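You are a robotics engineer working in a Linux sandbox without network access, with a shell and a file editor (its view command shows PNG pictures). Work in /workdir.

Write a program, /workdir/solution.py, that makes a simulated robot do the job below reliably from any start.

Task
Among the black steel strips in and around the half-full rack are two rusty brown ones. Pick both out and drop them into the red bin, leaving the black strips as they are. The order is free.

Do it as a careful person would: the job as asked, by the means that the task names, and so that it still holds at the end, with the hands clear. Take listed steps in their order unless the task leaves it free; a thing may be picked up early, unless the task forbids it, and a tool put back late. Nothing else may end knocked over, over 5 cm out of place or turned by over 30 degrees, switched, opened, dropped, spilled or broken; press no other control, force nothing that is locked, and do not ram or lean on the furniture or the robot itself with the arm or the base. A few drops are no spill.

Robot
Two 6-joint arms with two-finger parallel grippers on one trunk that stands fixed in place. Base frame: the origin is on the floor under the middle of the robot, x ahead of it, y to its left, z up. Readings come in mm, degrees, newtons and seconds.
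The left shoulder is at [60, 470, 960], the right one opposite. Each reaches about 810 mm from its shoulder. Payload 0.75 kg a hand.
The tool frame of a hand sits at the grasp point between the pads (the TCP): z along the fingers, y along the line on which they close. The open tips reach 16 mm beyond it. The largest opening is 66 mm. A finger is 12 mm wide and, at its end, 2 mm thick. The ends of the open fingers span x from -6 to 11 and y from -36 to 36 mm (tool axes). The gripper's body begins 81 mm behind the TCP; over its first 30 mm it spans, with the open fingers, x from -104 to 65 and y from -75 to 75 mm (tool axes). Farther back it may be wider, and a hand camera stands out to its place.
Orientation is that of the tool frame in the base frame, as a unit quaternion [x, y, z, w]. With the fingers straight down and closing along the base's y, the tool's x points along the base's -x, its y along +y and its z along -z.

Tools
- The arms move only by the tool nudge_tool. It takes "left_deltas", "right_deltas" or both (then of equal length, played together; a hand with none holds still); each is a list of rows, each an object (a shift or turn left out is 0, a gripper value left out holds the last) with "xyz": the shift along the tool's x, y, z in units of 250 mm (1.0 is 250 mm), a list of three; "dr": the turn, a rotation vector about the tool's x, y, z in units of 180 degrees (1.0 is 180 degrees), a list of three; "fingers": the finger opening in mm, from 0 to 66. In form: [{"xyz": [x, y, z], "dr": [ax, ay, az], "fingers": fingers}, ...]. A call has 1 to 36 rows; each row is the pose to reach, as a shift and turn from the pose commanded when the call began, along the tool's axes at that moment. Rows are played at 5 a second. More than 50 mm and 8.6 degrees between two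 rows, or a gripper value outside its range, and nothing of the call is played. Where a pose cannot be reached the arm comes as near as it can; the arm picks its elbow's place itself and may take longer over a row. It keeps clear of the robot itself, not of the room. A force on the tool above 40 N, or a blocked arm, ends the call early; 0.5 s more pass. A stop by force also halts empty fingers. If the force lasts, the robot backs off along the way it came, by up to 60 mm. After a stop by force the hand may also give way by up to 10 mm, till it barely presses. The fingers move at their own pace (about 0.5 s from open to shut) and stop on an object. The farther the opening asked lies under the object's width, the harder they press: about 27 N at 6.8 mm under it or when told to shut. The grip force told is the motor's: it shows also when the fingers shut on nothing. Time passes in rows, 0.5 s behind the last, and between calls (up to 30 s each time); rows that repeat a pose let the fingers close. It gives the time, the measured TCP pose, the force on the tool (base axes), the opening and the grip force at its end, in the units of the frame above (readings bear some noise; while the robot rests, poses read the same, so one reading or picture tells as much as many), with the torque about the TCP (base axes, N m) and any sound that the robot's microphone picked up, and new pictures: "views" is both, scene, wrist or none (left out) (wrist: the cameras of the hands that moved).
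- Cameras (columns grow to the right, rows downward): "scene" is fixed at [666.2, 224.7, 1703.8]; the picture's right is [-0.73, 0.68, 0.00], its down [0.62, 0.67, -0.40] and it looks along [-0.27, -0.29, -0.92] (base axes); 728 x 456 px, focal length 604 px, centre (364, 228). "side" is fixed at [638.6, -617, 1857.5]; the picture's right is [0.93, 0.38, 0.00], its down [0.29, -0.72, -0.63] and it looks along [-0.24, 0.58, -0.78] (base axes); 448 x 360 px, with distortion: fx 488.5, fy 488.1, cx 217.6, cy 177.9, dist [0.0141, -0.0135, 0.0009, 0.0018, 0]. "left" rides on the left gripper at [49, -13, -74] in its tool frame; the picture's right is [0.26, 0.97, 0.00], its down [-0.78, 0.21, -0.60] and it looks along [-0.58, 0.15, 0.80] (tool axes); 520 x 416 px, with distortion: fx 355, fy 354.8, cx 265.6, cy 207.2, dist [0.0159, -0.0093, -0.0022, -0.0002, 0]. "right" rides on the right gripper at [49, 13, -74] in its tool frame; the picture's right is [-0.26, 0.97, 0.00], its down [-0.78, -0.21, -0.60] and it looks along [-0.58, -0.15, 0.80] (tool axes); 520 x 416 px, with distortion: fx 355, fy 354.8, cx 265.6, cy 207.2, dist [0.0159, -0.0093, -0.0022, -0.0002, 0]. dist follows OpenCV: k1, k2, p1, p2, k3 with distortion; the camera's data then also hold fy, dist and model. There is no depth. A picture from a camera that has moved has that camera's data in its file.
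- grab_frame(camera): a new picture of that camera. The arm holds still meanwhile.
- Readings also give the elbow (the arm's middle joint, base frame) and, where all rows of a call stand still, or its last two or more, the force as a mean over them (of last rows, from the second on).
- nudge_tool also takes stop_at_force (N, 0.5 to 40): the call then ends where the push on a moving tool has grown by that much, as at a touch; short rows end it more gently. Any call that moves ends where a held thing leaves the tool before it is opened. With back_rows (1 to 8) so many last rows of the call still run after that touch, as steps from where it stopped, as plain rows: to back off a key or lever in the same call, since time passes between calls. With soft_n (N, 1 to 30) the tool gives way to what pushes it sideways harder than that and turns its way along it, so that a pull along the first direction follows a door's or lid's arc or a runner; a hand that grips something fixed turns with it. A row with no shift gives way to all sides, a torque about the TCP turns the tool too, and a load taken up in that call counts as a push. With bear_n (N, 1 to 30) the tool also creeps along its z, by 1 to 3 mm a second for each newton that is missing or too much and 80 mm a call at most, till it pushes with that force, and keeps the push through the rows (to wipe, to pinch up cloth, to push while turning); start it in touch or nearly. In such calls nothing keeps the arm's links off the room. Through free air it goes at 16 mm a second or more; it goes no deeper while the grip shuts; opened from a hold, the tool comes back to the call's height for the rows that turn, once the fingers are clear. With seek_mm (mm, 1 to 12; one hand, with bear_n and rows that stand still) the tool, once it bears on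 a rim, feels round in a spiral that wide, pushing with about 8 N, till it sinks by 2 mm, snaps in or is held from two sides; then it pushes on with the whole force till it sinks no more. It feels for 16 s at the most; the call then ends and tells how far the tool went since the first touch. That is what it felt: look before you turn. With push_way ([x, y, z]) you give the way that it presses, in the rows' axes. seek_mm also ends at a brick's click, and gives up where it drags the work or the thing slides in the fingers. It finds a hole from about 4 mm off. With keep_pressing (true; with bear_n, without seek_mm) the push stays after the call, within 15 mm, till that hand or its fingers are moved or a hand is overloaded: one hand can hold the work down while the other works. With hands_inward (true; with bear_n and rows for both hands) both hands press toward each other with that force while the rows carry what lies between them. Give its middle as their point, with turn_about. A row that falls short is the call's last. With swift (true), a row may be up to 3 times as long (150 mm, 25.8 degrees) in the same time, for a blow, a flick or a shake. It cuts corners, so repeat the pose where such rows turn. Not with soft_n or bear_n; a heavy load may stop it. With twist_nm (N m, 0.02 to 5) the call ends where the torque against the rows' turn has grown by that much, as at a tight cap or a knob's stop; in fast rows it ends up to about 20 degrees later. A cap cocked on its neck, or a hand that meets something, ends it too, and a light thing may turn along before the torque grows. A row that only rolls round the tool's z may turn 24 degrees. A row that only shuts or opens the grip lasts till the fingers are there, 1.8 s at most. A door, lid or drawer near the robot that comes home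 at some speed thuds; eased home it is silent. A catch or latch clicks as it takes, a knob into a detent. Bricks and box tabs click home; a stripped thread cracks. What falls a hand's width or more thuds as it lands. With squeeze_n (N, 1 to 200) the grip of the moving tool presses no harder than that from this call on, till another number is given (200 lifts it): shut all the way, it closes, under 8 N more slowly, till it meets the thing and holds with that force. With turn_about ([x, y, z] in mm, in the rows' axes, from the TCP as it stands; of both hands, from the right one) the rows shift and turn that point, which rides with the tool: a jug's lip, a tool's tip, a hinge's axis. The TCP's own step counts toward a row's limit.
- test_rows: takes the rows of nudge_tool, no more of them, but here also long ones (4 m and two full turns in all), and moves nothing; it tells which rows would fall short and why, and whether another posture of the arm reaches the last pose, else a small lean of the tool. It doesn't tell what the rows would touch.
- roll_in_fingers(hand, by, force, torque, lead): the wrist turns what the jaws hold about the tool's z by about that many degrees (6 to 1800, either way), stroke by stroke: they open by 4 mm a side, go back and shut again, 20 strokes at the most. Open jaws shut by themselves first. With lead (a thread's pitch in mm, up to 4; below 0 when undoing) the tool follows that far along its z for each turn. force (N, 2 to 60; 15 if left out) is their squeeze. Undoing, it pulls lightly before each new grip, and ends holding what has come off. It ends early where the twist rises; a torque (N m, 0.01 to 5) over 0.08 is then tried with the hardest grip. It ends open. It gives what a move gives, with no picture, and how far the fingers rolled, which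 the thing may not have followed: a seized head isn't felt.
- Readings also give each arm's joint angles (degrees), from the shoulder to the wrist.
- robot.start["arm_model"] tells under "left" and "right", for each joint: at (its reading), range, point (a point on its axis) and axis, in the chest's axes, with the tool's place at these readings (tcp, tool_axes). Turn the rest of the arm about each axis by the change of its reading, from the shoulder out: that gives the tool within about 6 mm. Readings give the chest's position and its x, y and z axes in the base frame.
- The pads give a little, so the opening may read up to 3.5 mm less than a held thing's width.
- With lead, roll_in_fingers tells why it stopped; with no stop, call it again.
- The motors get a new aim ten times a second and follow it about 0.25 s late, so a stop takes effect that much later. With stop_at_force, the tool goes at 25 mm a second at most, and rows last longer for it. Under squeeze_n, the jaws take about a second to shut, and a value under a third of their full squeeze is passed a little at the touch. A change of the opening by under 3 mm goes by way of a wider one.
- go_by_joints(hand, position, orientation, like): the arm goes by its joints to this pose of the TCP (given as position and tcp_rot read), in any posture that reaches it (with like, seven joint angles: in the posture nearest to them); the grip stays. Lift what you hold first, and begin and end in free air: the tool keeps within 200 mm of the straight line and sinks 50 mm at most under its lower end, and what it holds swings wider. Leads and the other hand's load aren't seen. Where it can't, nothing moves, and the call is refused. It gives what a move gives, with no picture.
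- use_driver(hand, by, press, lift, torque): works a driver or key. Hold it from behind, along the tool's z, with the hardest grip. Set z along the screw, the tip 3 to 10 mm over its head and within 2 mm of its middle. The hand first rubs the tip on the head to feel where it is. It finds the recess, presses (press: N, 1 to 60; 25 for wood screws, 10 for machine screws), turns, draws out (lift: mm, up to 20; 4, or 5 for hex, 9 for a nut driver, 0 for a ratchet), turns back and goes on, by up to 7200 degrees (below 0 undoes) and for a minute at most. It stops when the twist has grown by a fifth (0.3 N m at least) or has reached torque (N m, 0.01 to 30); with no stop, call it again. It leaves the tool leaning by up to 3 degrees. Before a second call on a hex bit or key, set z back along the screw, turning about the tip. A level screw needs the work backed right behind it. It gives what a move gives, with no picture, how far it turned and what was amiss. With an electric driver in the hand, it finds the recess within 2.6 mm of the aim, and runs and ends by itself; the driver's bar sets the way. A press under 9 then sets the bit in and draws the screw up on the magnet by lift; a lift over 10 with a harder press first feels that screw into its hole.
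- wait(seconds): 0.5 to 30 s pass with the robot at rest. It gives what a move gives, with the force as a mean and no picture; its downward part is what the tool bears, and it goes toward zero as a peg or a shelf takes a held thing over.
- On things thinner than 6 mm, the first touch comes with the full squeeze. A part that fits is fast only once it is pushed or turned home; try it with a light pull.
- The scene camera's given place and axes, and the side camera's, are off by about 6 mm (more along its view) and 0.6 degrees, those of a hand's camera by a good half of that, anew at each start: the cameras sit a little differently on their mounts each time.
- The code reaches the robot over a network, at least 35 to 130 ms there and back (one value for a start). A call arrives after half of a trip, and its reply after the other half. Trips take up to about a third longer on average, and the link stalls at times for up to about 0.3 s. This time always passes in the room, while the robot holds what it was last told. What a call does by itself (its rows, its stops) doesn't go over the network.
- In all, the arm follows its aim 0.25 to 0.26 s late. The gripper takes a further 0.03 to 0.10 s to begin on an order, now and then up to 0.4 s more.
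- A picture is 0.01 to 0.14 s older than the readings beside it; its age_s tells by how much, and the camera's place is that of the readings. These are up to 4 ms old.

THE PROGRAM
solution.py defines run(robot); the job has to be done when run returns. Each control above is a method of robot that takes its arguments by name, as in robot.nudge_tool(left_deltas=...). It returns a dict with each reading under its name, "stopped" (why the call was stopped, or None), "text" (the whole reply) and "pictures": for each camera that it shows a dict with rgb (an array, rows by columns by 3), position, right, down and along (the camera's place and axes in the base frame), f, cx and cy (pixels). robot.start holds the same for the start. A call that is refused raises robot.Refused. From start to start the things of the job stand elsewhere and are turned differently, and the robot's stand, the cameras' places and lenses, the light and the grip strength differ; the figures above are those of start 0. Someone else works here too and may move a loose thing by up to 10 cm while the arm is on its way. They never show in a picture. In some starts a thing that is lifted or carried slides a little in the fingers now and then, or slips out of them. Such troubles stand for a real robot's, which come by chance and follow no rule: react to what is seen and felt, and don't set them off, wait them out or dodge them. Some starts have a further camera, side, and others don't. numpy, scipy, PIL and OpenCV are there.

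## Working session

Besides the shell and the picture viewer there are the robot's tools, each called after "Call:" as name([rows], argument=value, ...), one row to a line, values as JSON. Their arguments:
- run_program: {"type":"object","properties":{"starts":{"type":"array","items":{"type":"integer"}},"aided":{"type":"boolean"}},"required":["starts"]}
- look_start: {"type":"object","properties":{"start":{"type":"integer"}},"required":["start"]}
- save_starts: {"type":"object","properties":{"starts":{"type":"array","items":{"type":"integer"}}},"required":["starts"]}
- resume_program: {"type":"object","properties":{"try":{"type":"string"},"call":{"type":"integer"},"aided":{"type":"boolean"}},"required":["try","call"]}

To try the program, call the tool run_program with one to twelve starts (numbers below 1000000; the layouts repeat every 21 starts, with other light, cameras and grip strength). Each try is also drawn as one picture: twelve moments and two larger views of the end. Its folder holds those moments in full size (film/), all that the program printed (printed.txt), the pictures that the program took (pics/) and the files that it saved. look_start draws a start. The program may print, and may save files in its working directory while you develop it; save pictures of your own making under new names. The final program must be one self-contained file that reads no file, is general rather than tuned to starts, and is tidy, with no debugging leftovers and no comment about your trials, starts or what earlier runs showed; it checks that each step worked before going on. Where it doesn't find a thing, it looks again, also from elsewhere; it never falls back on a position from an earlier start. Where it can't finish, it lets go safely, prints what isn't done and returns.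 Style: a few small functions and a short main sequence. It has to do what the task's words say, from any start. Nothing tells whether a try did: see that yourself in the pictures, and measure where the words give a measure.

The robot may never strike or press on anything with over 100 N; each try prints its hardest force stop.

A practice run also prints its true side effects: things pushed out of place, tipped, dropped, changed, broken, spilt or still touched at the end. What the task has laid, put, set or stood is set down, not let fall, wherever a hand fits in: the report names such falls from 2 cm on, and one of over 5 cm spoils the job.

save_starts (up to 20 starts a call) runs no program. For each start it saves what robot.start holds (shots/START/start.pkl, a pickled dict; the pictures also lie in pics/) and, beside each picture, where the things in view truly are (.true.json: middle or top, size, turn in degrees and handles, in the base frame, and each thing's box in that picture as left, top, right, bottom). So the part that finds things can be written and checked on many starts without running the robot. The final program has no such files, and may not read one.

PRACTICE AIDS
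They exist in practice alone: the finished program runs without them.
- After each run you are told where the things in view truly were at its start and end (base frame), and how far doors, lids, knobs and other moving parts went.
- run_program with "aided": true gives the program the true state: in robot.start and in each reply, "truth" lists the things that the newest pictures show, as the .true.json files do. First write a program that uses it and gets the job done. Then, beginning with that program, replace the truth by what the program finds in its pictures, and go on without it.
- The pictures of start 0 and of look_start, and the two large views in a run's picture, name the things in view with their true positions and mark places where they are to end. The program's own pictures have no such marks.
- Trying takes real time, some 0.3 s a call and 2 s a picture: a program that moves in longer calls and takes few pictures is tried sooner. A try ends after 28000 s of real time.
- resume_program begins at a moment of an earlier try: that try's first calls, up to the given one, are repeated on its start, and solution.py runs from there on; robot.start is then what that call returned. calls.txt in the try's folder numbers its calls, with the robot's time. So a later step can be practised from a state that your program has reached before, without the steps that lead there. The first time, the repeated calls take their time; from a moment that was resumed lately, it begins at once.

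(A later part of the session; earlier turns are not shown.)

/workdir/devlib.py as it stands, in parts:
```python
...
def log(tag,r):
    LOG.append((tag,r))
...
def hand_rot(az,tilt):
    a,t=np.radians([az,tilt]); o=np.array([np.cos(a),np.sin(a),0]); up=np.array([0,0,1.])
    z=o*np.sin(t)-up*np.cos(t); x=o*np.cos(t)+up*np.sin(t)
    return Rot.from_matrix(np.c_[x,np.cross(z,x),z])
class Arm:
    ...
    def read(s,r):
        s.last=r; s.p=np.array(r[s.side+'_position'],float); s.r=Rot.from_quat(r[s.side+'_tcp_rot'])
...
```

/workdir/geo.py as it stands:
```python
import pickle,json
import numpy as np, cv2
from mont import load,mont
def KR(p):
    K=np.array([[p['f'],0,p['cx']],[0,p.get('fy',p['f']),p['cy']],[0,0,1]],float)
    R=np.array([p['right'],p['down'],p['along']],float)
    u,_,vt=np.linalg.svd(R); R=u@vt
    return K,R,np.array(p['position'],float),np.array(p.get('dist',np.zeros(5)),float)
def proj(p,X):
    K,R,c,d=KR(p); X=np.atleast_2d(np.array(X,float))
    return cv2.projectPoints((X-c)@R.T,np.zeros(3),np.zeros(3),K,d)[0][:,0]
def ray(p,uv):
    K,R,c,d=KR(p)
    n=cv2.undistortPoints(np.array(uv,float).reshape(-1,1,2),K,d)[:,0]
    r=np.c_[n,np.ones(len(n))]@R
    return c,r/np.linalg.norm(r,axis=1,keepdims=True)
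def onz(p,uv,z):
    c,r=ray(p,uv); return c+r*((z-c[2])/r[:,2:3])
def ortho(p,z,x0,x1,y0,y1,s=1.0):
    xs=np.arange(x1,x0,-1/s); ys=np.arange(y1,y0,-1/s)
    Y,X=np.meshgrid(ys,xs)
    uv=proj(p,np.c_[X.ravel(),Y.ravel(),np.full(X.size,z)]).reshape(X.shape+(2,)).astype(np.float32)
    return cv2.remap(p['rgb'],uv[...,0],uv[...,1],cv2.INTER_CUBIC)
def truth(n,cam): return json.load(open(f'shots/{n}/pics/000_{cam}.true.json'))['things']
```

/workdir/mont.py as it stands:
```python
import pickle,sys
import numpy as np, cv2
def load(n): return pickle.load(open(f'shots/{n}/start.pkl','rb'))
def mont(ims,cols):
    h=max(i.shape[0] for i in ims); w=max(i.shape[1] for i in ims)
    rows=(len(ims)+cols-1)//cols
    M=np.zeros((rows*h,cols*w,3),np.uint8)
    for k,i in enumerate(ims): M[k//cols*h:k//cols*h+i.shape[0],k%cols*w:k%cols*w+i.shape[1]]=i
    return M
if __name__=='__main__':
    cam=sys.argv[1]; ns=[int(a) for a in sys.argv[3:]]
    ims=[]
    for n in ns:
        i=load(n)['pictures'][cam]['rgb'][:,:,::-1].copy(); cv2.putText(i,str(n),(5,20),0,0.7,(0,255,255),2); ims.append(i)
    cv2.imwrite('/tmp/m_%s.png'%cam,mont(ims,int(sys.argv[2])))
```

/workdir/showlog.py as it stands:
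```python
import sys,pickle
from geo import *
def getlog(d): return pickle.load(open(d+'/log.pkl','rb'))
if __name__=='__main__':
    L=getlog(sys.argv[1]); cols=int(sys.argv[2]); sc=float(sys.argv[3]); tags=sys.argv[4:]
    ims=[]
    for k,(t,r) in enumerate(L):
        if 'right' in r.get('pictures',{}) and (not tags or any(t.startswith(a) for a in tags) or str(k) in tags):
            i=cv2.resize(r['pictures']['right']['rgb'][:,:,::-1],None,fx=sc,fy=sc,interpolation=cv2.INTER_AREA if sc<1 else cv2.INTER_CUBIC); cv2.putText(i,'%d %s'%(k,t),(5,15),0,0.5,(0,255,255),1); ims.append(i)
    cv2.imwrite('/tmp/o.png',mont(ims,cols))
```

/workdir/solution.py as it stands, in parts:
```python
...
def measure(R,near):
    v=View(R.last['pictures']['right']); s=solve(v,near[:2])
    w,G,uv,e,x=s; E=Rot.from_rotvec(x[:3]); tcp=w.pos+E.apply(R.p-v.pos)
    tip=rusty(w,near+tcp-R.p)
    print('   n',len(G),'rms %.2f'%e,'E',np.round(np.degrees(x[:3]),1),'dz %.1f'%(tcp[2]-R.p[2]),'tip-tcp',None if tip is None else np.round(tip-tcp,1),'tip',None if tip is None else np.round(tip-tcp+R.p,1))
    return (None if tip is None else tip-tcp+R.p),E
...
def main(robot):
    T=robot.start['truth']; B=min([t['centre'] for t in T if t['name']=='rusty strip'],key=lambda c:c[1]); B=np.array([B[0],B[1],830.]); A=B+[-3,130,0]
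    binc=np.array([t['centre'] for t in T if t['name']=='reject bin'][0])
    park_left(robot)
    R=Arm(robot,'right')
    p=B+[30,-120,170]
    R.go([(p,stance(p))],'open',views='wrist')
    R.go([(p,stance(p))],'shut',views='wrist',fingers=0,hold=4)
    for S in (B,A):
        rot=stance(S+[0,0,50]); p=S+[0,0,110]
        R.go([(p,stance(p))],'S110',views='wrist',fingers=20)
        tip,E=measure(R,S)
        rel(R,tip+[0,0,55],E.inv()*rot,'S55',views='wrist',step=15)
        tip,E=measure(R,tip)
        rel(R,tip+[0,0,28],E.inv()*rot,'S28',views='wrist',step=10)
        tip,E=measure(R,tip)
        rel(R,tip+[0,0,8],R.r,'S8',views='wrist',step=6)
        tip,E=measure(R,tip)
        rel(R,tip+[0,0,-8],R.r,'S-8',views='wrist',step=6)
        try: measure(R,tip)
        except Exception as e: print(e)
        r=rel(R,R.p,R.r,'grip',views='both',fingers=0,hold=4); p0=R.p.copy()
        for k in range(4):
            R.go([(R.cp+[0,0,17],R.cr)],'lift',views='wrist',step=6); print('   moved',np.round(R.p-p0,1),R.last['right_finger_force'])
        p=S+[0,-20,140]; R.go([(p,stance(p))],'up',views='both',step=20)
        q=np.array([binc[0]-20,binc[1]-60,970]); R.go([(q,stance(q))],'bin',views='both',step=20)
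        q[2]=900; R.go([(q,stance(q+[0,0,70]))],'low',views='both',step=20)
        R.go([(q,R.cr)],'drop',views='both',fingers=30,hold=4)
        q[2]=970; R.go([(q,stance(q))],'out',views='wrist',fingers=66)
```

View /tmp/o.png

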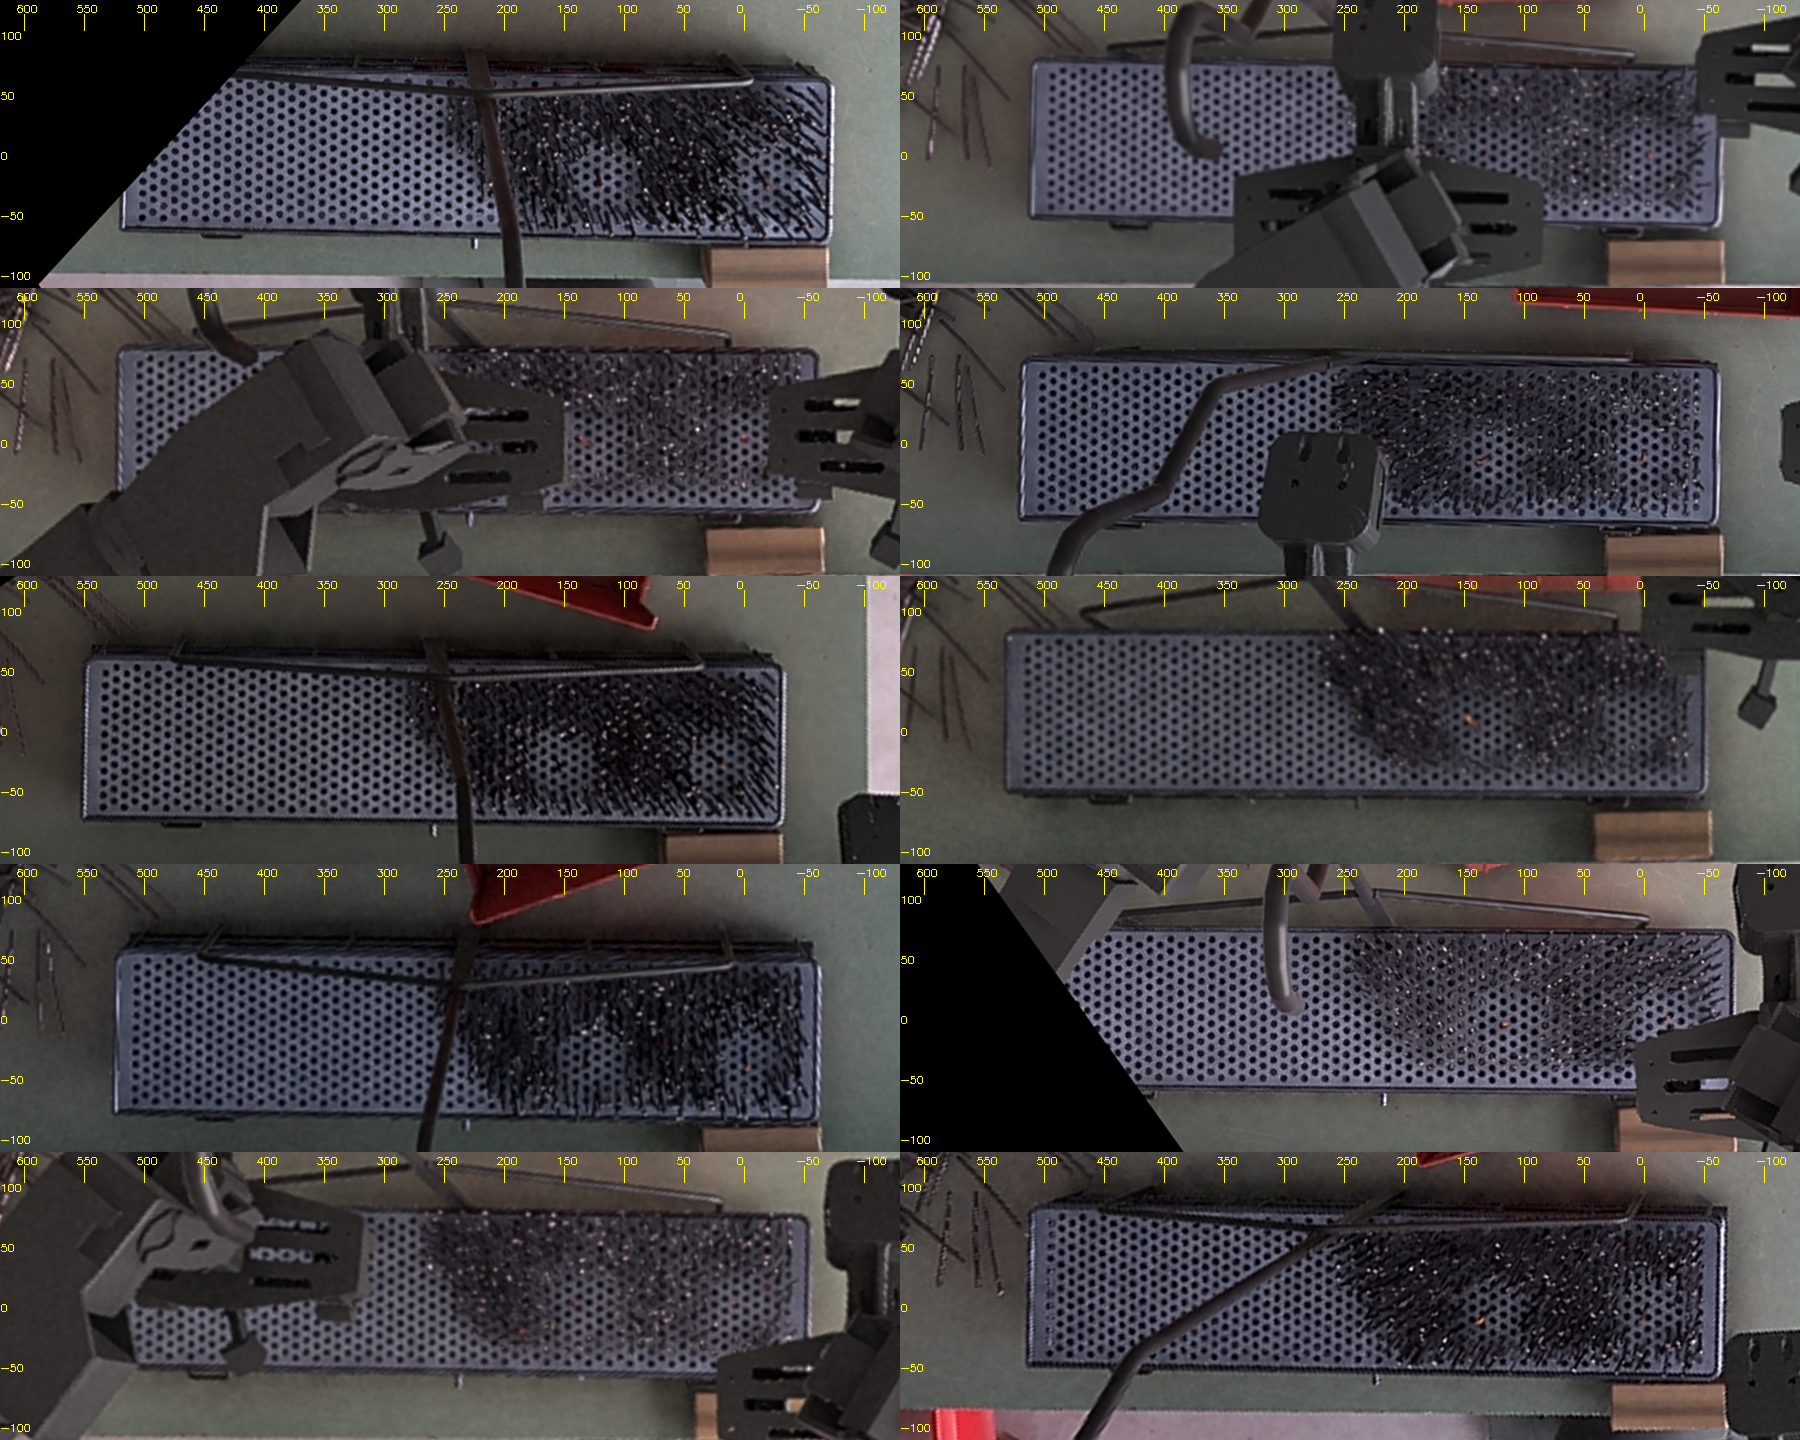

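```bash
cd /workdir; mkdir -p src; cat > src/a_head.py <<'E'
"""Pick the two rusty strips out of the rack and drop them into the red bin.

The scene camera finds the rack and the bin. The right hand does the work, leaning away from its
shoulder so that its camera looks down on the fingertips. The rack's hole pattern tells how that
camera truly stands, which the motors' readings do not. Lengths are in mm, angles in degrees.
"""
import copy

import cv2
import numpy as np
from scipy import ndimage
from scipy.optimize import least_squares, minimize
from scipy.spatial.transform import Rotation

# The things.
TABLE_Z, PLATE_Z, TIP_Z, RIM_Z = 740.0, 790.0, 830.0, 865.0
STRIP_LENGTH = 85.0
RACK_HALF = np.array([65.0, 290.0])
BIN_HALF = np.array([75.0, 117.0])
PITCH = 10.0
HOLE_GRID = PITCH * np.array([[1.0, 0.0], [0.5, 0.75 ** 0.5]])
HOOK_LINE = [(78, 740), (78, 1140), (33, 1205), (33, 1300), (-27, 1300), (-27, 1250)]

# The robot.
SHOULDER = np.array([60.0, -470.0, 960.0])
HAND_LENGTH, WRIST_REACH = 200.0, 590.0
FINGER_APEX = np.array([6.0, 0.0, 16.0])
OPEN, NARROW = 66.0, 14.0
UP = np.array([0.0, 0.0, 1.0])
E
cat > src/b_see.py <<'E'


# ---------------------------------------------------------------- seeing

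class View:
    """A picture and the pose of the camera that took it."""

    def __init__(self, picture):
        self.rgb = picture["rgb"].astype(np.float32)
        self.pos = np.array(picture["position"], float)
        self.rot = Rotation.from_matrix(np.array([picture[k] for k in ("right", "down", "along")]).T)
        self.focal = np.array([picture["f"], picture.get("fy", picture["f"])], float)
        self.centre = np.array([picture["cx"], picture["cy"]], float)
        self.dist = np.array(picture.get("dist", np.zeros(5)), float)

    def moved(self, turn, shift):
        other = copy.copy(self)
        other.rot, other.pos = turn * self.rot, self.pos + shift
        return other

    def project(self, points):
        q = self.rot.inv().apply(np.reshape(points, (-1, 3)) - self.pos)
        x, y = np.clip(q[:, :2] / np.maximum(q[:, 2:], 1.0), -1.3, 1.3).T
        k1, k2, p1, p2, k3 = self.dist
        r2 = x * x + y * y
        gain = 1 + r2 * (k1 + r2 * (k2 + r2 * k3))
        bent = np.c_[x * gain + 2 * p1 * x * y + p2 * (r2 + 2 * x * x),
                     y * gain + 2 * p2 * x * y + p1 * (r2 + 2 * y * y)]
        return bent * self.focal + self.centre

    def rays(self, pixels):
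        flat = (np.reshape(pixels, (-1, 1, 2)) - self.centre) / self.focal
        flat = cv2.undistortPoints(flat, np.eye(3), self.dist)[:, 0]
        rays = self.rot.apply(np.c_[flat, np.ones(len(flat))])
        return rays / np.linalg.norm(rays, axis=1, keepdims=True)

    def on_level(self, pixels, z):
        rays = self.rays(pixels)
        return self.pos + rays * (z - self.pos[2]) / rays[:, 2:]

    def plan(self, layer, middle, z, half, step):
        """A layer of the picture as a map of the level z: columns along x, rows along y."""
        span = np.arange(-half, half + step / 2, step)
        x, y = np.meshgrid(middle[0] + span, middle[1] + span)
        pixels = self.project(np.c_[x.ravel(), y.ravel(), np.full(x.size, z)])
        return cv2.remap(layer, pixels.reshape(*x.shape, 2).astype(np.float32), None, cv2.INTER_LINEAR)


class Box:
    """An upright box seen from above; its own x runs across it and its own y along it."""

    def __init__(self, x, y, yaw, half):
        self.middle, self.half = np.array([x, y], float), half
        self.yaw = (yaw + 90) % 180 - 90
        self.axes = Rotation.from_euler("z", self.yaw, degrees=True).as_matrix()[:2, :2]

    def at(self, across, along, z):
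        return np.r_[self.middle + self.axes @ [across, along], z]

    def local(self, points):
        return (np.asarray(points)[..., :2] - self.middle) @ self.axes

    def outside(self, points):
        """How far points lie outside the outline; negative inside."""
        return (np.abs(self.local(points)) - self.half).max(axis=-1)

    def corners(self, z, grow=0.0):
        return [self.at(*(self.half + grow) * s, z) for s in ((1, 1), (1, -1), (-1, -1), (-1, 1))]


def blur(image, sigma):
    return cv2.GaussianBlur(image, (0, 0), sigma)


def search_box(view, evidence, z, half):
    """The box on the level z, within the robot's reach, that holds the most evidence."""
    middle, span, step = np.array([450.0, 50.0]), 600, 5
    plan = view.plan(evidence, middle, z, span, step)
    cells = np.arange(-60, 61) * step
    cells = np.dstack(np.meshgrid(cells, cells))
    best = (-np.inf, None)
    for yaw in range(-90, 90, 3):
        inside = (Box(0, 0, yaw, half).outside(cells) < 0).astype(np.float32)
        score = cv2.filter2D(plan, -1, inside / inside.sum(), borderType=cv2.BORDER_CONSTANT)
        score[:, :75] = -np.inf
        _, top, _, cell = cv2.minMaxLoc(score)
        if top > best[0]:
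            best = (top, Box(*(middle - span + np.array(cell) * step), yaw, half))
    return best


def find_rack(view):
    """The rack is the long patch that is both bluish and finely patterned."""
    _, green, blue = cv2.split(blur(view.rgb, 2.0))
    bluish = (blue - green) / (blue + green + 10)
    grey = np.log(view.rgb.mean(axis=2) + 15)
    pattern = cv2.medianBlur(blur(np.abs(blur(grey, 0.6) - blur(grey, 2.0)), 1.0), 5)
    bluish -= np.median(bluish)
    evidence = np.clip(bluish / 0.04, 0, 1) * np.clip(pattern / 0.015 - 1, 0, 1)
    table = (bluish < -0.01) | (grey > np.log(180))
    score, rack = search_box(view, evidence - np.float32(0.5) * table, PLATE_Z, RACK_HALF)
    return rack if score > 0.15 else None


def is_red(rgb):
    red, green, blue = cv2.split(rgb)
    return (red > 1.55 * green + 4) & (np.abs(blue - green) < 0.13 * (red - green) + 2)


def outline_mask(view, points):
    hull = cv2.convexHull(np.round(view.project(points) * 16).astype(np.int32))
    return cv2.fillConvexPoly(np.zeros(view.rgb.shape[:2], np.uint8), hull, 1, shift=4) > 0


def find_bin(view):
    """Fit the bin's outline to the red in the picture; what is as dark as an arm may hide it."""
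    rgb = blur(view.rgb, 1.0)
    red = is_red(rgb)
    grey = np.ptp(rgb, axis=2) < 0.08 * rgb.max(axis=2) + 3
    evidence = np.where(red, 1.0, np.where(grey & (rgb.max(axis=2) < 90), -0.15, -1.0)).astype(np.float32)

    def outline(pose):
        box = Box(*pose, BIN_HALF)
        return outline_mask(view, box.corners(RIM_Z) + box.corners(TABLE_Z, -4))

    _, rough = search_box(view, evidence, (TABLE_Z + RIM_Z) / 2, BIN_HALF)
    first = np.r_[rough.middle, rough.yaw]
    pose = minimize(lambda pose: -evidence[outline(pose)].sum(), first, method="Nelder-Mead",
                    options={"initial_simplex": first + 12 * np.eye(4, 3), "xatol": 0.5, "fatol": 20}).x
    return Box(*pose, BIN_HALF) if red[outline(pose)].mean() > 0.45 else None
E
cat > build.py <<'E'
import glob,sys
code=''.join(open(f).read() for f in sorted(glob.glob('/workdir/src/*.py')))
open('/workdir/main.py','w').write(code)
if len(sys.argv)>1: open('/workdir/solution.py','w').write(code+(open('/workdir/shim.py').read() if sys.argv[1]=='dev' else ''))
E
python3 build.py; cat > t_scene.py <<'E'
from main import *
import main,time
from geo import load,truth,mont
np.set_printoptions(precision=0,suppress=True)
sb=main.search_box; sc=[]
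def spy(*a): r=sb(*a); sc.append(r[0]); return r
main.search_box=spy
for n in list(range(19))+[20,21,22,40,61]:
    s=load(n); T=truth(n,'scene')+truth(n,'right')+truth(n,'left')
    B=np.array(min([t['centre'] for t in T if t['name']=='rusty strip'],key=lambda c:c[1])); b=[t for t in T if t['name']=='reject bin'][0]
    o=''
    for cam in ('scene','side'):
        v=View(s['pictures'][cam]); t=time.time(); r=find_rack(v); k=find_bin(v)
        o+=' | rack %s %.2f bin %s'%(None if r is None else (r.middle-B[:2]-[5,230],r.yaw),sc[-2],None if k is None else (k.middle-b['centre'][:2],round((k.yaw-b['yaw']+90)%180-90)))
    print(n,o.replace('array',''),'%.1fs'%(time.time()-t))
E
python3 t_scene.py
```

```text
0  | rack (([ -8., -12.]), 0) 0.91 bin (([-3.,  5.]), 0) | rack (([  7., -17.]), 0) 0.98 bin (([ 0., -6.]), -1) 0.7s
1  | rack (([7., 8.]), 0) 0.53 bin (([-2.,  8.]), 0) | rack (([ 7., -7.]), 0) 0.95 bin (([-3.,  1.]), 0) 0.8s
2  | rack (([ 7., -7.]), 0) 0.74 bin (([-2., -1.]), 0) | rack (([ 12., -12.]), 0) 0.56 bin (([-2., 23.]), 2) 0.8s
3  | rack (([ 17., -17.]), 0) 0.81 bin (([15.,  2.]), 0) | rack (([ 7., -7.]), 0) 0.94 bin (([-0., -4.]), 1) 0.7s
4  | rack (([ 427., -562.]), 78) 0.39 bin (([4., 3.]), -1) | rack (([ 22., -12.]), 0) 0.95 bin (([10.,  3.]), 0) 0.6s
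5  | rack (([ 2., -2.]), 0) 0.87 bin (([-7.,  3.]), 0) | rack (([-13.,  -7.]), 0) 0.54 bin (([-7., -2.]), 2) 0.8s
6  | rack (([2., 8.]), 0) 0.98 bin (([-4.,  6.]), -1) | rack (([ 2., -7.]), 0) 0.96 bin (([ -2., -11.]), 0) 0.6s
7  | rack (([-8., -7.]), 0) 0.77 bin (([-5.,  3.]), 0) | rack (([ 12., -12.]), 0) 0.59 bin (([ 20., -36.]), 65) 0.7s
8  | rack (([-15.,  31.]), 0) 0.96 bin (([-15.,  33.]), -1) | rack (([10.,  1.]), 0) 0.97 bin (([2., 1.]), 0) 0.6s
9  | rack (([ 7., 13.]), 0) 0.99 bin (([ 7., 12.]), 0) | rack (([ 2., -7.]), 0) 0.94 bin (([-1., -4.]), 1) 0.7s
10  | rack (([12.,  8.]), 0) 0.95 bin (([ 2., -0.]), 0) | rack (([  7., -17.]), 0) 0.96 bin (([-9., -7.]), 0) 0.7s
11  | rack (([17., -2.]), 0) 0.99 bin (([15., -0.]), 1) | rack (([  2., -12.]), 0) 0.80 bin (([-4., -3.]), 3) 0.7s
12  | rack (([ 7., -7.]), 0) 0.81 bin (([2., 1.]), 0) | rack (([ 17., -12.]), 0) 0.91 bin (([2., 1.]), -1) 0.7s
13  | rack (([-3.,  3.]), 0) 0.98 bin (([-8.,  4.]), 0) | rack (([-18.,  -2.]), -6) 0.88 bin (([-9., -2.]), 0) 0.8s
14  | rack (([-18.,   3.]), 0) 0.97 bin (([-21.,  -0.]), 1) | rack (([ 2., -2.]), 0) 0.79 bin (([-2.,  6.]), 1) 0.7s
15  | rack (([ 2., -7.]), 0) 0.96 bin (([4., 5.]), 0) | rack (([ -3., -12.]), 0) 0.62 bin (([ 9., 71.]), -1) 0.8s
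16  | rack (([  6., -16.]), 0) 0.87 bin (([ 0., -8.]), 0) | rack (([11., -1.]), 0) 0.94 bin (([-4.,  8.]), 2) 0.7s
17  | rack (([ 7., -7.]), 0) 0.87 bin (([4., 1.]), 0) | rack (([-3.,  8.]), 0) 0.95 bin (([-14.,   8.]), 1) 0.6s
18  | rack (([7., 3.]), 0) 0.95 bin (([2., 4.]), 1) | rack (([ 7., -7.]), 0) 0.95 bin (([-5., -8.]), -2) 0.7s
20  | rack (([  2., -12.]), 0) 0.71 bin (([-3., -3.]), -2) | rack (([ 7., -2.]), 0) 0.94 bin (([-1., -1.]), 0) 0.6s
21  | rack (([7., 3.]), 0) 0.76 bin (([7., 7.]), 0) | rack (([12., -2.]), 0) 0.96 bin (([4., 3.]), -1) 0.6s
22  | rack (([12., -7.]), 0) 0.86 bin (([-1., -7.]), 0) | rack (([2., 3.]), 0) 0.94 bin (([-6.,  1.]), 0) 0.7s
40  | rack (([12., 18.]), 0) 0.69 bin (([2., 8.]), 0) | rack (([ 2., -2.]), 0) 0.96 bin (([-5., -2.]), -1) 0.8s
61  | rack (([12., -7.]), 0) 0.97 bin (([ 2., -7.]), -1) | rack (([17., -7.]), 0) 0.53 bin (([11., -2.]), -1) 0.8s
```

```bash
cd /workdir; python3 - <<'E'
s=open('src/b_see.py').read()
s=s.replace('''    table = (bluish < -0.01) | (grey > np.log(180))
    score, rack = search_box(view, evidence - np.float32(0.5) * table, PLATE_Z, RACK_HALF)
    return rack if score > 0.15 else None
''','''    floor = ndimage.maximum_filter(ndimage.minimum_filter(grey, 7) > np.log(135), 35)
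    evidence[floor | (bluish < -0.01)] = -0.5
    score, rack = search_box(view, evidence, PLATE_Z, RACK_HALF)
    return rack if score > 0.1 else None
''')
s+='''

def find_holes(view, middle):
    """Places of the dark round holes in the rack's plate, as this view's pose has them."""
    half, step = 90, 1 / 3
    plan = view.plan(np.log(view.rgb.mean(axis=2) + 12), middle, PLATE_Z, half, step)
    radius = np.hypot(*np.mgrid[-15:16, -15:16]) * step
    match = cv2.matchTemplate(plan, blur(np.float32(radius > 3), 1.5), cv2.TM_CCOEFF_NORMED,
                              mask=np.float32(radius < 5.2))
    match = np.where(np.abs(match) <= 1, match, 0)
    peak = (match == ndimage.maximum_filter(match, 15)) & (match > 0.7)
    row, col = np.argwhere(peak[1:-1, 1:-1]).T + 1

    def between(before, after):
        return (before - after) / (2 * (before + after - 2 * match[row, col]) - 1e-9)

    cells = np.c_[col + between(match[row, col - 1], match[row, col + 1]),
                  row + between(match[row - 1, col], match[row + 1, col])]
    return middle[:2] - half + (cells + 15) * step


def snap_to_grid(holes, middle):
    """Grow a regular grid from a well-surrounded hole: the holes that fit, and their ideal places."""
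    spots = holes @ [1, 1j]
    links = spots[None] - spots[:, None]
    neighbours = np.abs(np.abs(links) - PITCH) < 0.25 * PITCH
    seed = np.argmax(neighbours.sum(axis=1) - np.linalg.norm(holes - middle[:2], axis=1) / 25)
    if neighbours[seed].sum() < 3:
        return None
    local = links[neighbours & (np.abs(links[seed]) < 20)[:, None]]
    heading = np.exp(1j * np.angle((local ** 6).sum()) / 6)
    grid = links[seed] / heading * PITCH / np.abs(local).mean()
    grid, seen = np.c_[grid.real, grid.imag], holes - holes[seed]
    for reach, slack in ((22, 3), (32, 2), (45, 1.5), (65, 1.2), (100, 1), (150, 0.7), (150, 0.6)):
        ideal = np.round(grid @ np.linalg.inv(HOLE_GRID)) @ HOLE_GRID
        fits = (np.linalg.norm(grid - ideal, axis=1) < slack) & (np.abs(links[seed]) < reach)
        if fits.sum() < (6 if reach < 40 else 12):
            return None
        if reach < 40:
            affine = np.c_[seen, np.ones(len(seen))]
            grid = affine @ np.linalg.lstsq(affine[fits], ideal[fits], rcond=None)[0]
        else:
            warp = cv2.findHomography(seen[fits], ideal[fits])[0]
            if warp is None:
                return None
            grid = cv2.perspectiveTransform(seen[None], warp)[0]
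    ideal = ideal[fits] @ [1, 1j] * heading + spots[seed]
    return holes[fits], np.c_[ideal.real, ideal.imag]


def true_view(view, middle):
    """The view with its tilt and height set right by the holes around a point, or None."""
    holes = find_holes(view, middle)
    grid = snap_to_grid(holes, middle) if len(holes) >= 12 else None
    if grid is None:
        return None
    seen, ideal = (np.c_[points, np.full(len(points), PLATE_Z)] for points in grid)
    pixels = view.project(seen)

    def posed(x):
        return view.moved(Rotation.from_rotvec(x[:3] / 100), x[3:])

    fit = least_squares(lambda x: (posed(x).project(ideal) - pixels).ravel(), np.zeros(6),
                        loss="soft_l1", f_scale=0.5)
    plausible = np.linalg.norm(fit.x[:3]) < 20 and abs(fit.x[5]) < 30 and np.std(fit.fun) < 1.5
    return posed(fit.x) if plausible else None


def rusty_patches(view):
    """The pixels of each small rusty brown patch."""
    red, green, blue = cv2.split(blur(view.rgb, 0.7))
    rusty = ((red - blue) > 0.2 * (red + blue + 20)) & (green > blue)
    count, labels = cv2.connectedComponents(np.uint8(rusty))
    patches = [np.argwhere(labels == k)[:, ::-1] for k in range(1, count)]
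    return [patch for patch in patches if 4 <= len(patch) < 1500]


def standing_tips(view, rack):
    """Where the tips of rusty strips standing in the rack are."""
    tips = []
    for patch in rusty_patches(view):
        points = view.on_level(patch, TIP_Z)
        out = np.linalg.norm((points - view.pos)[:, :2], axis=1)
        tip = points[out > out.max() - 3].mean(axis=0)
        if rack.outside(tip) < 10:
            tips.append(tip)
    return tips
'''
open('src/b_see.py','w').write(s)
E
cat > src/c_move.py <<'E'


# ---------------------------------------------------------------- moving

class Trouble(Exception):
    """A step did not work."""


class Arm:
    """One arm. Each move is reckoned from the measured pose, so repeating it takes up the joints' lag."""

    def __init__(self, robot, side):
        self.robot, self.side = robot, side
        self.mount_shift = np.zeros(3)
        self.take(robot.start)

    def take(self, reply):
        self.reply = reply
        self.pos = np.array(reply[self.side + "_position"], float)
        self.rot = Rotation.from_quat(reply[self.side + "_tcp_rot"])

    def move(self, pos, rot=None, fingers=None, pace=25.0, rest=0, **options):
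        """Go in a straight line, at most pace mm a row. True if nothing stopped the move."""
        shift = self.rot.inv().apply(pos - self.pos)
        turn = np.zeros(3) if rot is None else (self.rot.inv() * rot).as_rotvec(degrees=True)
        count = int(max(np.linalg.norm(shift) / pace, np.linalg.norm(turn) / 7)) + 1
        count = min(count, 36 - rest)
        grip = {} if fingers is None else {"fingers": fingers}
        rows = [{"xyz": list(shift * part / 250), "dr": list(turn * part / 180), **grip}
                for part in np.minimum(np.arange(1, count + rest + 1) / count, 1)]
        self.take(self.robot.nudge_tool(**{self.side + "_deltas": rows}, **options))
        return not self.reply["stopped"]

    def reach(self, pos, rot=None, within=8.0, **options):
        """Move until the readings are near the aim."""
        for _ in range(4):
            if not self.move(pos, rot, **options):
                raise Trouble(f"the {self.side} arm was stopped: {self.reply['stopped']}")
            if np.linalg.norm(self.pos - pos) < within:
                return
        if np.linalg.norm(self.pos - pos) > within + 15:
            raise Trouble(f"the {self.side} arm falls short of its aim")

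    def grip(self, fingers, **options):
        self.move(self.pos, fingers=fingers, rest=4, **options)

    def look(self):
        self.take(self.robot.grab_frame(camera=self.side))
        view = View(self.reply["pictures"][self.side])
        return view.moved(Rotation.identity(), self.rot.apply(self.mount_shift))


def hand_turn(heading, tilt):
    """Fingers down and leaning toward the heading by tilt, with the camera on the heading's side."""
    return Rotation.from_euler("ZYX", [heading, -tilt, 180], degrees=True)


def stance(pos, tilt, error=Rotation.identity()):
    """The hand's turn at pos: leaning away from the shoulder by tilt, or more if reach needs it."""
    away = pos - SHOULDER
    heading = np.degrees(np.arctan2(away[1], away[0])) + 12
    for tilt in range(tilt, 71):
        rot = error.inv() * hand_turn(heading, tilt)
        if np.linalg.norm(away - HAND_LENGTH * rot.apply(UP)) < WRIST_REACH:
            break
    return rot


def hook_points(rack):
    line = [rack.at(across, 0, z) for across, z in HOOK_LINE]
    return np.vstack([np.linspace(a, b, 30) for a, b in zip(line, line[1:])])


def park(arm, rack):
    """Take the left hand out of the way, by the route that keeps farthest from the rack's hook."""
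    hook = hook_points(rack)
    hull = np.array([(0, 0, 0), (0, 70, -100), (0, -70, -100), (-50, 0, -120), (-100, 0, -110),
                     (-100, 0, -150), (55, 0, -90), (0, 0, -200)])
    x, y, z = arm.pos
    back, aside = min(x, rack.middle[0] - 145), max(y, rack.middle[1] + 170)

    def clearance(route):
        path = np.vstack([np.linspace(a, b, 15)[1:] for a, b in zip([arm.pos] + route, route)])
        body = path[:, None] + arm.rot.apply(hull)
        return np.linalg.norm(body.reshape(-1, 1, 3) - hook, axis=2).min()

    routes = [[np.array([x, aside, z])], [np.array([back, y, z]), np.array([back, aside, z])]]
    for stop in max(routes, key=clearance):
        arm.reach(stop, within=20)
E
cat > src/d_job.py <<'E'


# ---------------------------------------------------------------- the job

CARRY_Z = 975.0


def scene(robot):
    return View(robot.grab_frame(camera="scene")["pictures"]["scene"])


def travel(arm, pos, tilt, **options):
    if arm.pos[2] < CARRY_Z - 15:
        high = np.r_[arm.pos[:2], CARRY_Z]
        arm.reach(high, stance(high, tilt), within=15, **options)
    arm.reach(pos, stance(pos, tilt), within=30, **options)


def drop_spot(bin_, z):
    return min((bin_.at(0, along, z) for along in (-40, 40)), key=lambda spot: np.linalg.norm(spot - SHOULDER))


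def sight_fingers(arm, bin_):
    travel(arm, drop_spot(bin_, CARRY_Z), 35, fingers=0)
    arm.grip(0)
    arm.look()


def survey(arm, rack):
    for along in (-220, -140, -70):
        travel(arm, rack.at(0, along, CARRY_Z), 35, fingers=OPEN)
        view = arm.look()
        tips = standing_tips(view, rack)
        print("survey", np.round(tips))
        if tips:
            return min(tips, key=lambda tip: np.linalg.norm(tip - SHOULDER))


def locate(arm, rack, near):
    view = arm.look()
    true = true_view(view, near)
    if true is None:
        print("no grid")
        true = view
    error = true.rot * view.rot.inv()
    offset = arm.pos - (true.pos + error.apply(arm.pos - view.pos))
    tips = [tip + offset for tip in standing_tips(true, rack)]
    tip = min(tips, key=lambda tip: np.linalg.norm(tip - near), default=None)
    if tip is None or np.linalg.norm(tip - near) > 45:
        raise Trouble("the strip is lost from sight")
    print("locate", np.round(tip, 1), np.round(tip - arm.pos, 1), np.round(error.as_rotvec(degrees=True), 1))
    return tip, error


def draw_out(arm):
    start, rot = arm.pos, arm.rot
    axis = np.cross(start - SHOULDER, UP)
    swing = Rotation.from_rotvec(1.8 * axis / np.linalg.norm(axis), degrees=True)
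    arm.move(SHOULDER + swing.apply(start - SHOULDER), swing * rot)
    for _ in range(20):
        risen = arm.pos[2] - start[2]
        print("  lift", np.round(arm.pos - start, 1), arm.reply["right_ft_force"], arm.reply["stopped"])
        if risen > 52:
            return
        arm.move(start + UP * (risen + (5 if risen < 5 else 16)), rot, pace=6)


def pick(arm, rack, tip):
    arm.reach(tip + 85 * UP, stance(tip + 85 * UP, 15), within=15, fingers=OPEN)
    tip, error = locate(arm, rack, tip)
    rot = stance(tip + 55 * UP, 15, error)
    arm.reach(tip + 55 * UP, rot, pace=12)
    tip, error = locate(arm, rack, tip)
    arm.move(tip + 35 * UP, rot, fingers=NARROW, pace=8, rest=2)
    for height in (19, -4):
        tip, error = locate(arm, rack, tip)
        arm.move(tip + height * UP, rot, pace=6)
    locate(arm, rack, tip)
    arm.grip(0)
    draw_out(arm)


def deliver(robot, arm, rack):
    bin_ = find_bin(scene(robot))
    travel(arm, drop_spot(bin_, CARRY_Z), 20)
    again = find_bin(scene(robot))
    print("bin", bin_.middle, again and again.middle)
    arm.look()
    spot = drop_spot(again or bin_, 905)
    arm.reach(spot, stance(spot + 70 * UP, 20), within=12)
    arm.grip(30)
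    print("heard", "thud" in arm.reply["text"])
    travel(arm, drop_spot(bin_, CARRY_Z), 35, fingers=OPEN)
    arm.look()


def run(robot):
    arm = Arm(robot, "right")
    view = View(robot.start["pictures"]["scene"])
    park(Arm(robot, "left"), find_rack(view))
    view = scene(robot)
    rack, bin_ = find_rack(view), find_bin(view)
    try:
        sight_fingers(arm, bin_)
        for _ in range(2):
            tip = survey(arm, rack)
            if tip is None:
                raise Trouble("none seen")
            pick(arm, rack, tip)
            deliver(robot, arm, rack)
    except Trouble as trouble:
        print("TROUBLE", trouble)
        arm.grip(OPEN)
        travel(arm, np.r_[arm.pos[:2], CARRY_Z], 35)
        arm.look()
        survey(arm, rack)
E
cat > shim.py <<'E'


_run = run
def run(robot):
    import pickle, inspect, builtins
    LOG=[('start',robot.start)]; out=open('debug.txt','w'); real=builtins.print
    class Spy:
        start=robot.start; Refused=robot.Refused
        def __getattr__(s,name):
            f=getattr(robot,name)
            def g(*a,**k):
                r=f(*a,**k)
                tag=[x.function for x in inspect.stack()[1:7] if x.function not in ('move','reach','look','grip','travel','run','<module>','scene','_run_code','_run_module_as_main')]
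                r=dict(r); r['call']=(name,k); LOG.append((tag[0] if tag else name,r))
                if r.get('stopped') or 'heard' in r.get('text',''): real('  [%d %s] stopped=%s %s'%(len(LOG)-1,LOG[-1][0],r.get('stopped'),[l for l in r['text'].split('\n') if 'heard' in l]),file=out)
                return r
            return g
    def p(*a,**k): real('[%d]'%(len(LOG)-1),*a,file=out)
    globals()['print']=p
    try: _run(Spy())
    finally:
        pickle.dump(LOG,open('log.pkl','wb')); out.close()
E
python3 build.py dev; python3 t_scene.py | cut -c1-75 | sed -n '2p;3p;5p;8p;20p;23p'; python3 -c "
from main import *
import devlib
print((hand_turn(70,20)*devlib.hand_rot(70,20).inv()).magnitude())"
```

```text
1  | rack (([ 7., 13.]), 0) 0.53 bin (([-2.,  8.]), 0) | rack (([32., -7.])
2  | rack (([ 7., -2.]), 0) 0.72 bin (([-2., -1.]), 0) | rack (([12., 18.])
4  | rack (([12.,  8.]), -3) 0.34 bin (([4., 3.]), -1) | rack (([37., -7.])
7  | rack (([-8., 18.]), 0) 0.72 bin (([-5.,  3.]), 0) | rack (([12., 33.])
20  | rack (([ 2., 13.]), 0) 0.66 bin (([-3., -3.]), -2) | rack (([47., 13.
40  | rack (([ 7., 18.]), 0) 0.69 bin (([2., 8.]), 0) | rack (([12., -2.]),
1.415262216750919e-16
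```

Call:
run_program(starts=[11,4,3], aided=true)

```text
start 11: the program crashed; ended at 11 s after 6 calls; force stops 0; side effects: none; picture: runs/005_start11/film.png
truly, at the start (base frame, mm): rusty strip middle [310.0, 132.0, 788.0], turned 67.0 degrees; reject bin middle [533.0, 157.0, 802.0], turned -7.0 degrees; rusty strip middle [313.0, 2.0, 788.0], turned 127.0 degrees; racked strip middle [279.0, -41.0, 788.0], turned 42.0 degrees; racked strip middle [288.0, -42.0, 788.0], turned -80.0 degrees; racked strip middle [282.0, -33.0, 788.0], turned 164.0 degrees; racked strip middle [293.0, -32.0, 788.0], turned 92.0 degrees; racked strip middle [272.0, -32.0, 788.0], turned 154.0 degrees; racked strip middle [298.0, -41.0, 788.0], turned 109.0 degrees; racked strip middle [279.0, -25.0, 788.0], turned -34.0 degrees; racked strip middle [289.0, -24.0, 788.0], turned 20.0 degrees; racked strip middle [298.0, -25.0, 788.0], turned -125.0 degrees; racked strip middle [304.0, -33.0, 788.0], turned -1.0 degrees; racked strip middle [307.0, -41.0, 788.0], turned 143.0 degrees; racked strip middle [284.0, -15.0, 788.0], turned 33.0 degrees; racked strip middle [294.0, -17.0, 788.0], turned -79.0 degrees
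truly, at the end (base frame, mm): rusty strip middle [312.0, 138.0, 787.0], turned -24.0 degrees; reject bin middle [533.0, 157.0, 802.0], turned -7.0 degrees; rusty strip middle [315.0, 8.0, 787.0], turned -160.0 degrees; racked strip middle [383.0, 121.0, 788.0], turned 131.0 degrees; racked strip middle [381.0, 105.0, 787.0], turned 30.0 degrees; racked strip middle [382.0, 85.0, 787.0], turned -122.0 degrees; racked strip middle [381.0, 139.0, 787.0], turned -114.0 degrees; racked strip middle [377.0, 113.0, 787.0], turned -22.0 degrees; racked strip middle [381.0, 68.0, 787.0], turned -16.0 degrees; racked strip middle [378.0, 130.0, 787.0], turned -23.0 degrees; racked strip middle [376.0, 96.0, 787.0], turned -7.0 degrees; racked strip middle [383.0, 156.0, 787.0], turned -29.0 degrees; racked strip middle [379.0, 147.0, 788.0], turned 30.0 degrees; racked strip middle [376.0, 77.0, 787.0], turned -26.0 degrees; racked strip middle [381.0, 53.0, 787.0], turned -66.0 degrees; racked strip middle [372.0, 103.0, 788.0], turned 161.0 degrees
Traceback (most recent call last):
  File "solution.py", line 472, in run
    try: _run(Spy())
         ~~~~^^^^^^^
  File "solution.py", line 440, in run
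    sight_fingers(arm, bin_)
    ~~~~~~~~~~~~~^^^^^^^^^^^
  File "solution.py", line 362, in sight_fingers
    arm.look()
    ~~~~~~~~^^
  File "solution.py", line 295, in look
    self.take(self.robot.grab_frame(camera=self.side))
    ~~~~~~~~~^^^^^^^^^^^^^^^^^^^^^^^^^^^^^^^^^^^^^^^^^
  File "solution.py", line 266, in take
    self.pos = np.array(reply[self.side + "_position"], float)
                        ~~~~~^^^^^^^^^^^^^^^^^^^^^^^^^
KeyError: 'right_position'

start 4: the program crashed; ended at 12 s after 6 calls; force stops 0; side effects: none; picture: runs/005_start4/film.png
truly, at the start (base frame, mm): rusty strip middle [310.0, 82.0, 788.0], turned 67.0 degrees; reject bin middle [553.0, 19.0, 802.0], turned 10.0 degrees; rusty strip middle [313.0, -48.0, 788.0], turned 127.0 degrees; racked strip middle [279.0, -91.0, 788.0], turned 42.0 degrees; racked strip middle [288.0, -92.0, 788.0], turned -80.0 degrees; racked strip middle [272.0, -82.0, 788.0], turned 154.0 degrees; racked strip middle [282.0, -82.0, 788.0], turned 164.0 degrees; racked strip middle [298.0, -91.0, 788.0], turned 109.0 degrees; racked strip middle [293.0, -82.0, 788.0], turned 92.0 degrees; racked strip middle [279.0, -75.0, 788.0], turned -34.0 degrees; racked strip middle [307.0, -91.0, 788.0], turned 143.0 degrees; racked strip middle [289.0, -74.0, 788.0], turned 20.0 degrees; racked strip middle [304.0, -83.0, 788.0], turned -1.0 degrees; racked strip middle [298.0, -75.0, 788.0], turned -125.0 degrees; racked strip middle [272.0, -66.0, 788.0], turned -166.0 degrees; racked strip middle [319.0, -92.0, 788.0], turned 11.0 degrees
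truly, at the end (base frame, mm): rusty strip middle [310.0, 82.0, 788.0], turned 67.0 degrees; reject bin middle [553.0, 19.0, 802.0], turned 10.0 degrees; rusty strip middle [313.0, -48.0, 788.0], turned 127.0 degrees; racked strip middle [380.0, -23.0, 788.0], turned 22.0 degrees; racked strip middle [379.0, -7.0, 788.0], turned -89.0 degrees; plastic cup middle [700.0, -120.0, 776.0], turned -90.0 degrees; racked strip middle [379.0, 13.0, 788.0], turned 80.0 degrees; racked strip middle [378.0, -40.0, 788.0], turned 153.0 degrees; racked strip middle [379.0, -59.0, 788.0], turned -61.0 degrees; racked strip middle [374.0, -13.0, 788.0], turned 83.0 degrees; racked strip middle [380.0, 28.0, 787.0], turned 67.0 degrees; racked strip middle [373.0, -31.0, 788.0], turned 158.0 degrees; racked strip middle [374.0, 4.0, 788.0], turned 129.0 degrees; racked strip middle [374.0, -48.0, 788.0], turned 93.0 degrees; racked strip middle [379.0, -75.0, 788.0], turned 9.0 degrees; racked strip middle [375.0, 21.0, 788.0], turned 64.0 degrees
Traceback (most recent call last):
  File "solution.py", line 472, in run
    try: _run(Spy())
         ~~~~^^^^^^^
  File "solution.py", line 440, in run
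    sight_fingers(arm, bin_)
    ~~~~~~~~~~~~~^^^^^^^^^^^
  File "solution.py", line 362, in sight_fingers
    arm.look()
    ~~~~~~~~^^
  File "solution.py", line 295, in look
    self.take(self.robot.grab_frame(camera=self.side))
    ~~~~~~~~~^^^^^^^^^^^^^^^^^^^^^^^^^^^^^^^^^^^^^^^^^
  File "solution.py", line 266, in take
    self.pos = np.array(reply[self.side + "_position"], float)
                        ~~~~~^^^^^^^^^^^^^^^^^^^^^^^^^
KeyError: 'right_position'

start 3: the program crashed; ended at 9 s after 5 calls; force stops 0; side effects: none; picture: runs/005_start3/film.png
truly, at the start (base frame, mm): rusty strip middle [310.0, 32.0, 788.0], turned 67.0 degrees; reject bin middle [518.0, -32.0, 802.0], turned -7.0 degrees; rusty strip middle [313.0, -98.0, 788.0], turned 127.0 degrees; racked strip middle [319.0, -142.0, 788.0], turned 11.0 degrees; racked strip middle [307.0, -141.0, 788.0], turned 143.0 degrees; racked strip middle [329.0, -143.0, 788.0], turned -54.0 degrees; racked strip middle [314.0, -134.0, 788.0], turned -40.0 degrees; racked strip middle [322.0, -133.0, 788.0], turned -165.0 degrees; racked strip middle [298.0, -141.0, 788.0], turned 109.0 degrees; racked strip middle [304.0, -133.0, 788.0], turned -1.0 degrees; racked strip middle [338.0, -141.0, 788.0], turned 125.0 degrees; racked strip middle [334.0, -133.0, 788.0], turned 16.0 degrees; racked strip middle [288.0, -142.0, 788.0], turned -80.0 degrees; racked strip middle [293.0, -132.0, 788.0], turned 92.0 degrees; racked strip middle [327.0, -124.0, 788.0], turned 157.0 degrees; racked strip middle [298.0, -125.0, 788.0], turned -125.0 degrees
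truly, at the end (base frame, mm): rusty strip middle [310.0, 32.0, 788.0], turned 67.0 degrees; reject bin middle [518.0, -32.0, 802.0], turned -7.0 degrees; rusty strip middle [313.0, -98.0, 788.0], turned 127.0 degrees; racked strip middle [379.0, -109.0, 788.0], turned -61.0 degrees; racked strip middle [374.0, -63.0, 788.0], turned 83.0 degrees; racked strip middle [374.0, -98.0, 788.0], turned 93.0 degrees; racked strip middle [379.0, -125.0, 788.0], turned 9.0 degrees; racked strip middle [369.0, -55.0, 788.0], turned 82.0 degrees; racked strip middle [368.0, -73.0, 788.0], turned 177.0 degrees; racked strip middle [374.0, -117.0, 788.0], turned -58.0 degrees; racked strip middle [368.0, -90.0, 788.0], turned -177.0 degrees; racked strip middle [368.0, -109.0, 788.0], turned -109.0 degrees; racked strip middle [378.0, -141.0, 788.0], turned 109.0 degrees; racked strip middle [363.0, -83.0, 788.0], turned -118.0 degrees; racked strip middle [374.0, -133.0, 788.0], turned 14.0 degrees; racked strip middle [363.0, -47.0, 788.0], turned -175.0 degrees
Traceback (most recent call last):
  File "solution.py", line 472, in run
    try: _run(Spy())
         ~~~~^^^^^^^
  File "solution.py", line 440, in run
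    sight_fingers(arm, bin_)
    ~~~~~~~~~~~~~^^^^^^^^^^^
  File "solution.py", line 362, in sight_fingers
    arm.look()
    ~~~~~~~~^^
  File "solution.py", line 295, in look
    self.take(self.robot.grab_frame(camera=self.side))
    ~~~~~~~~~^^^^^^^^^^^^^^^^^^^^^^^^^^^^^^^^^^^^^^^^^
  File "solution.py", line 266, in take
    self.pos = np.array(reply[self.side + "_position"], float)
                        ~~~~~^^^^^^^^^^^^^^^^^^^^^^^^^
KeyError: 'right_position'
```

```bash
cd /workdir; python3 -c "
from showlog import *
L=getlog('runs/005_start11')
for t,r in L:
    print(t,r.get('time'),r.get('left_position'),r.get('left_ft_force'),r.get('right_position'),[x['centre'] for x in r.get('truth',[]) if x['name']=='rusty strip'])
print(L[-1][1].keys(), L[-1][1]['text'])
"; ls runs/005_start11/film
```

```text
start 0.0 [235.9, 168.5, 1154.9] [0.0, 1.2, -0.2] [287.9, -39.9, 1080.5] [[310.0, 132.0, 788.0], [313.0, 2.0, 788.0]]
park 1.4 [193.2, 166.3, 1151.6] [6.8, -15.1, 12.5] [288.0, -39.9, 1080.5] [[310.0, 132.0, 788.0], [313.0, 2.0, 788.0]]
park 4.0 [189.3, 405.5, 1154.1] [6.4, -4.1, 9.2] [288.1, -39.8, 1080.5] [[312.0, 138.0, 787.0], [315.0, 8.0, 787.0]]
grab_frame None None None None [[312.0, 138.0, 787.0], [315.0, 8.0, 787.0]]
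sight_fingers 9.5 [188.6, 406.8, 1153.4] [4.4, -4.2, 2.6] [542.4, 115.6, 977.7] [[312.0, 138.0, 787.0], [315.0, 8.0, 787.0]]
sight_fingers 11.1 [188.5, 406.9, 1153.4] [3.7, -3.2, 3.3] [543.0, 116.3, 977.7] [[312.0, 138.0, 787.0], [315.0, 8.0, 787.0]]
sight_fingers None None None None [[312.0, 138.0, 787.0], [315.0, 8.0, 787.0]]
dict_keys(['stopped', 'text', 'taken', 'truth', 'pictures', 'call']) taken
00_0s.png
01_0s.png
02_4s.png
03_4s.png
04_4s.png
05_4s.png
06_9s.png
07_9s.png
08_9s.png
09_9s.png
10_11s.png
11_11s.png
```

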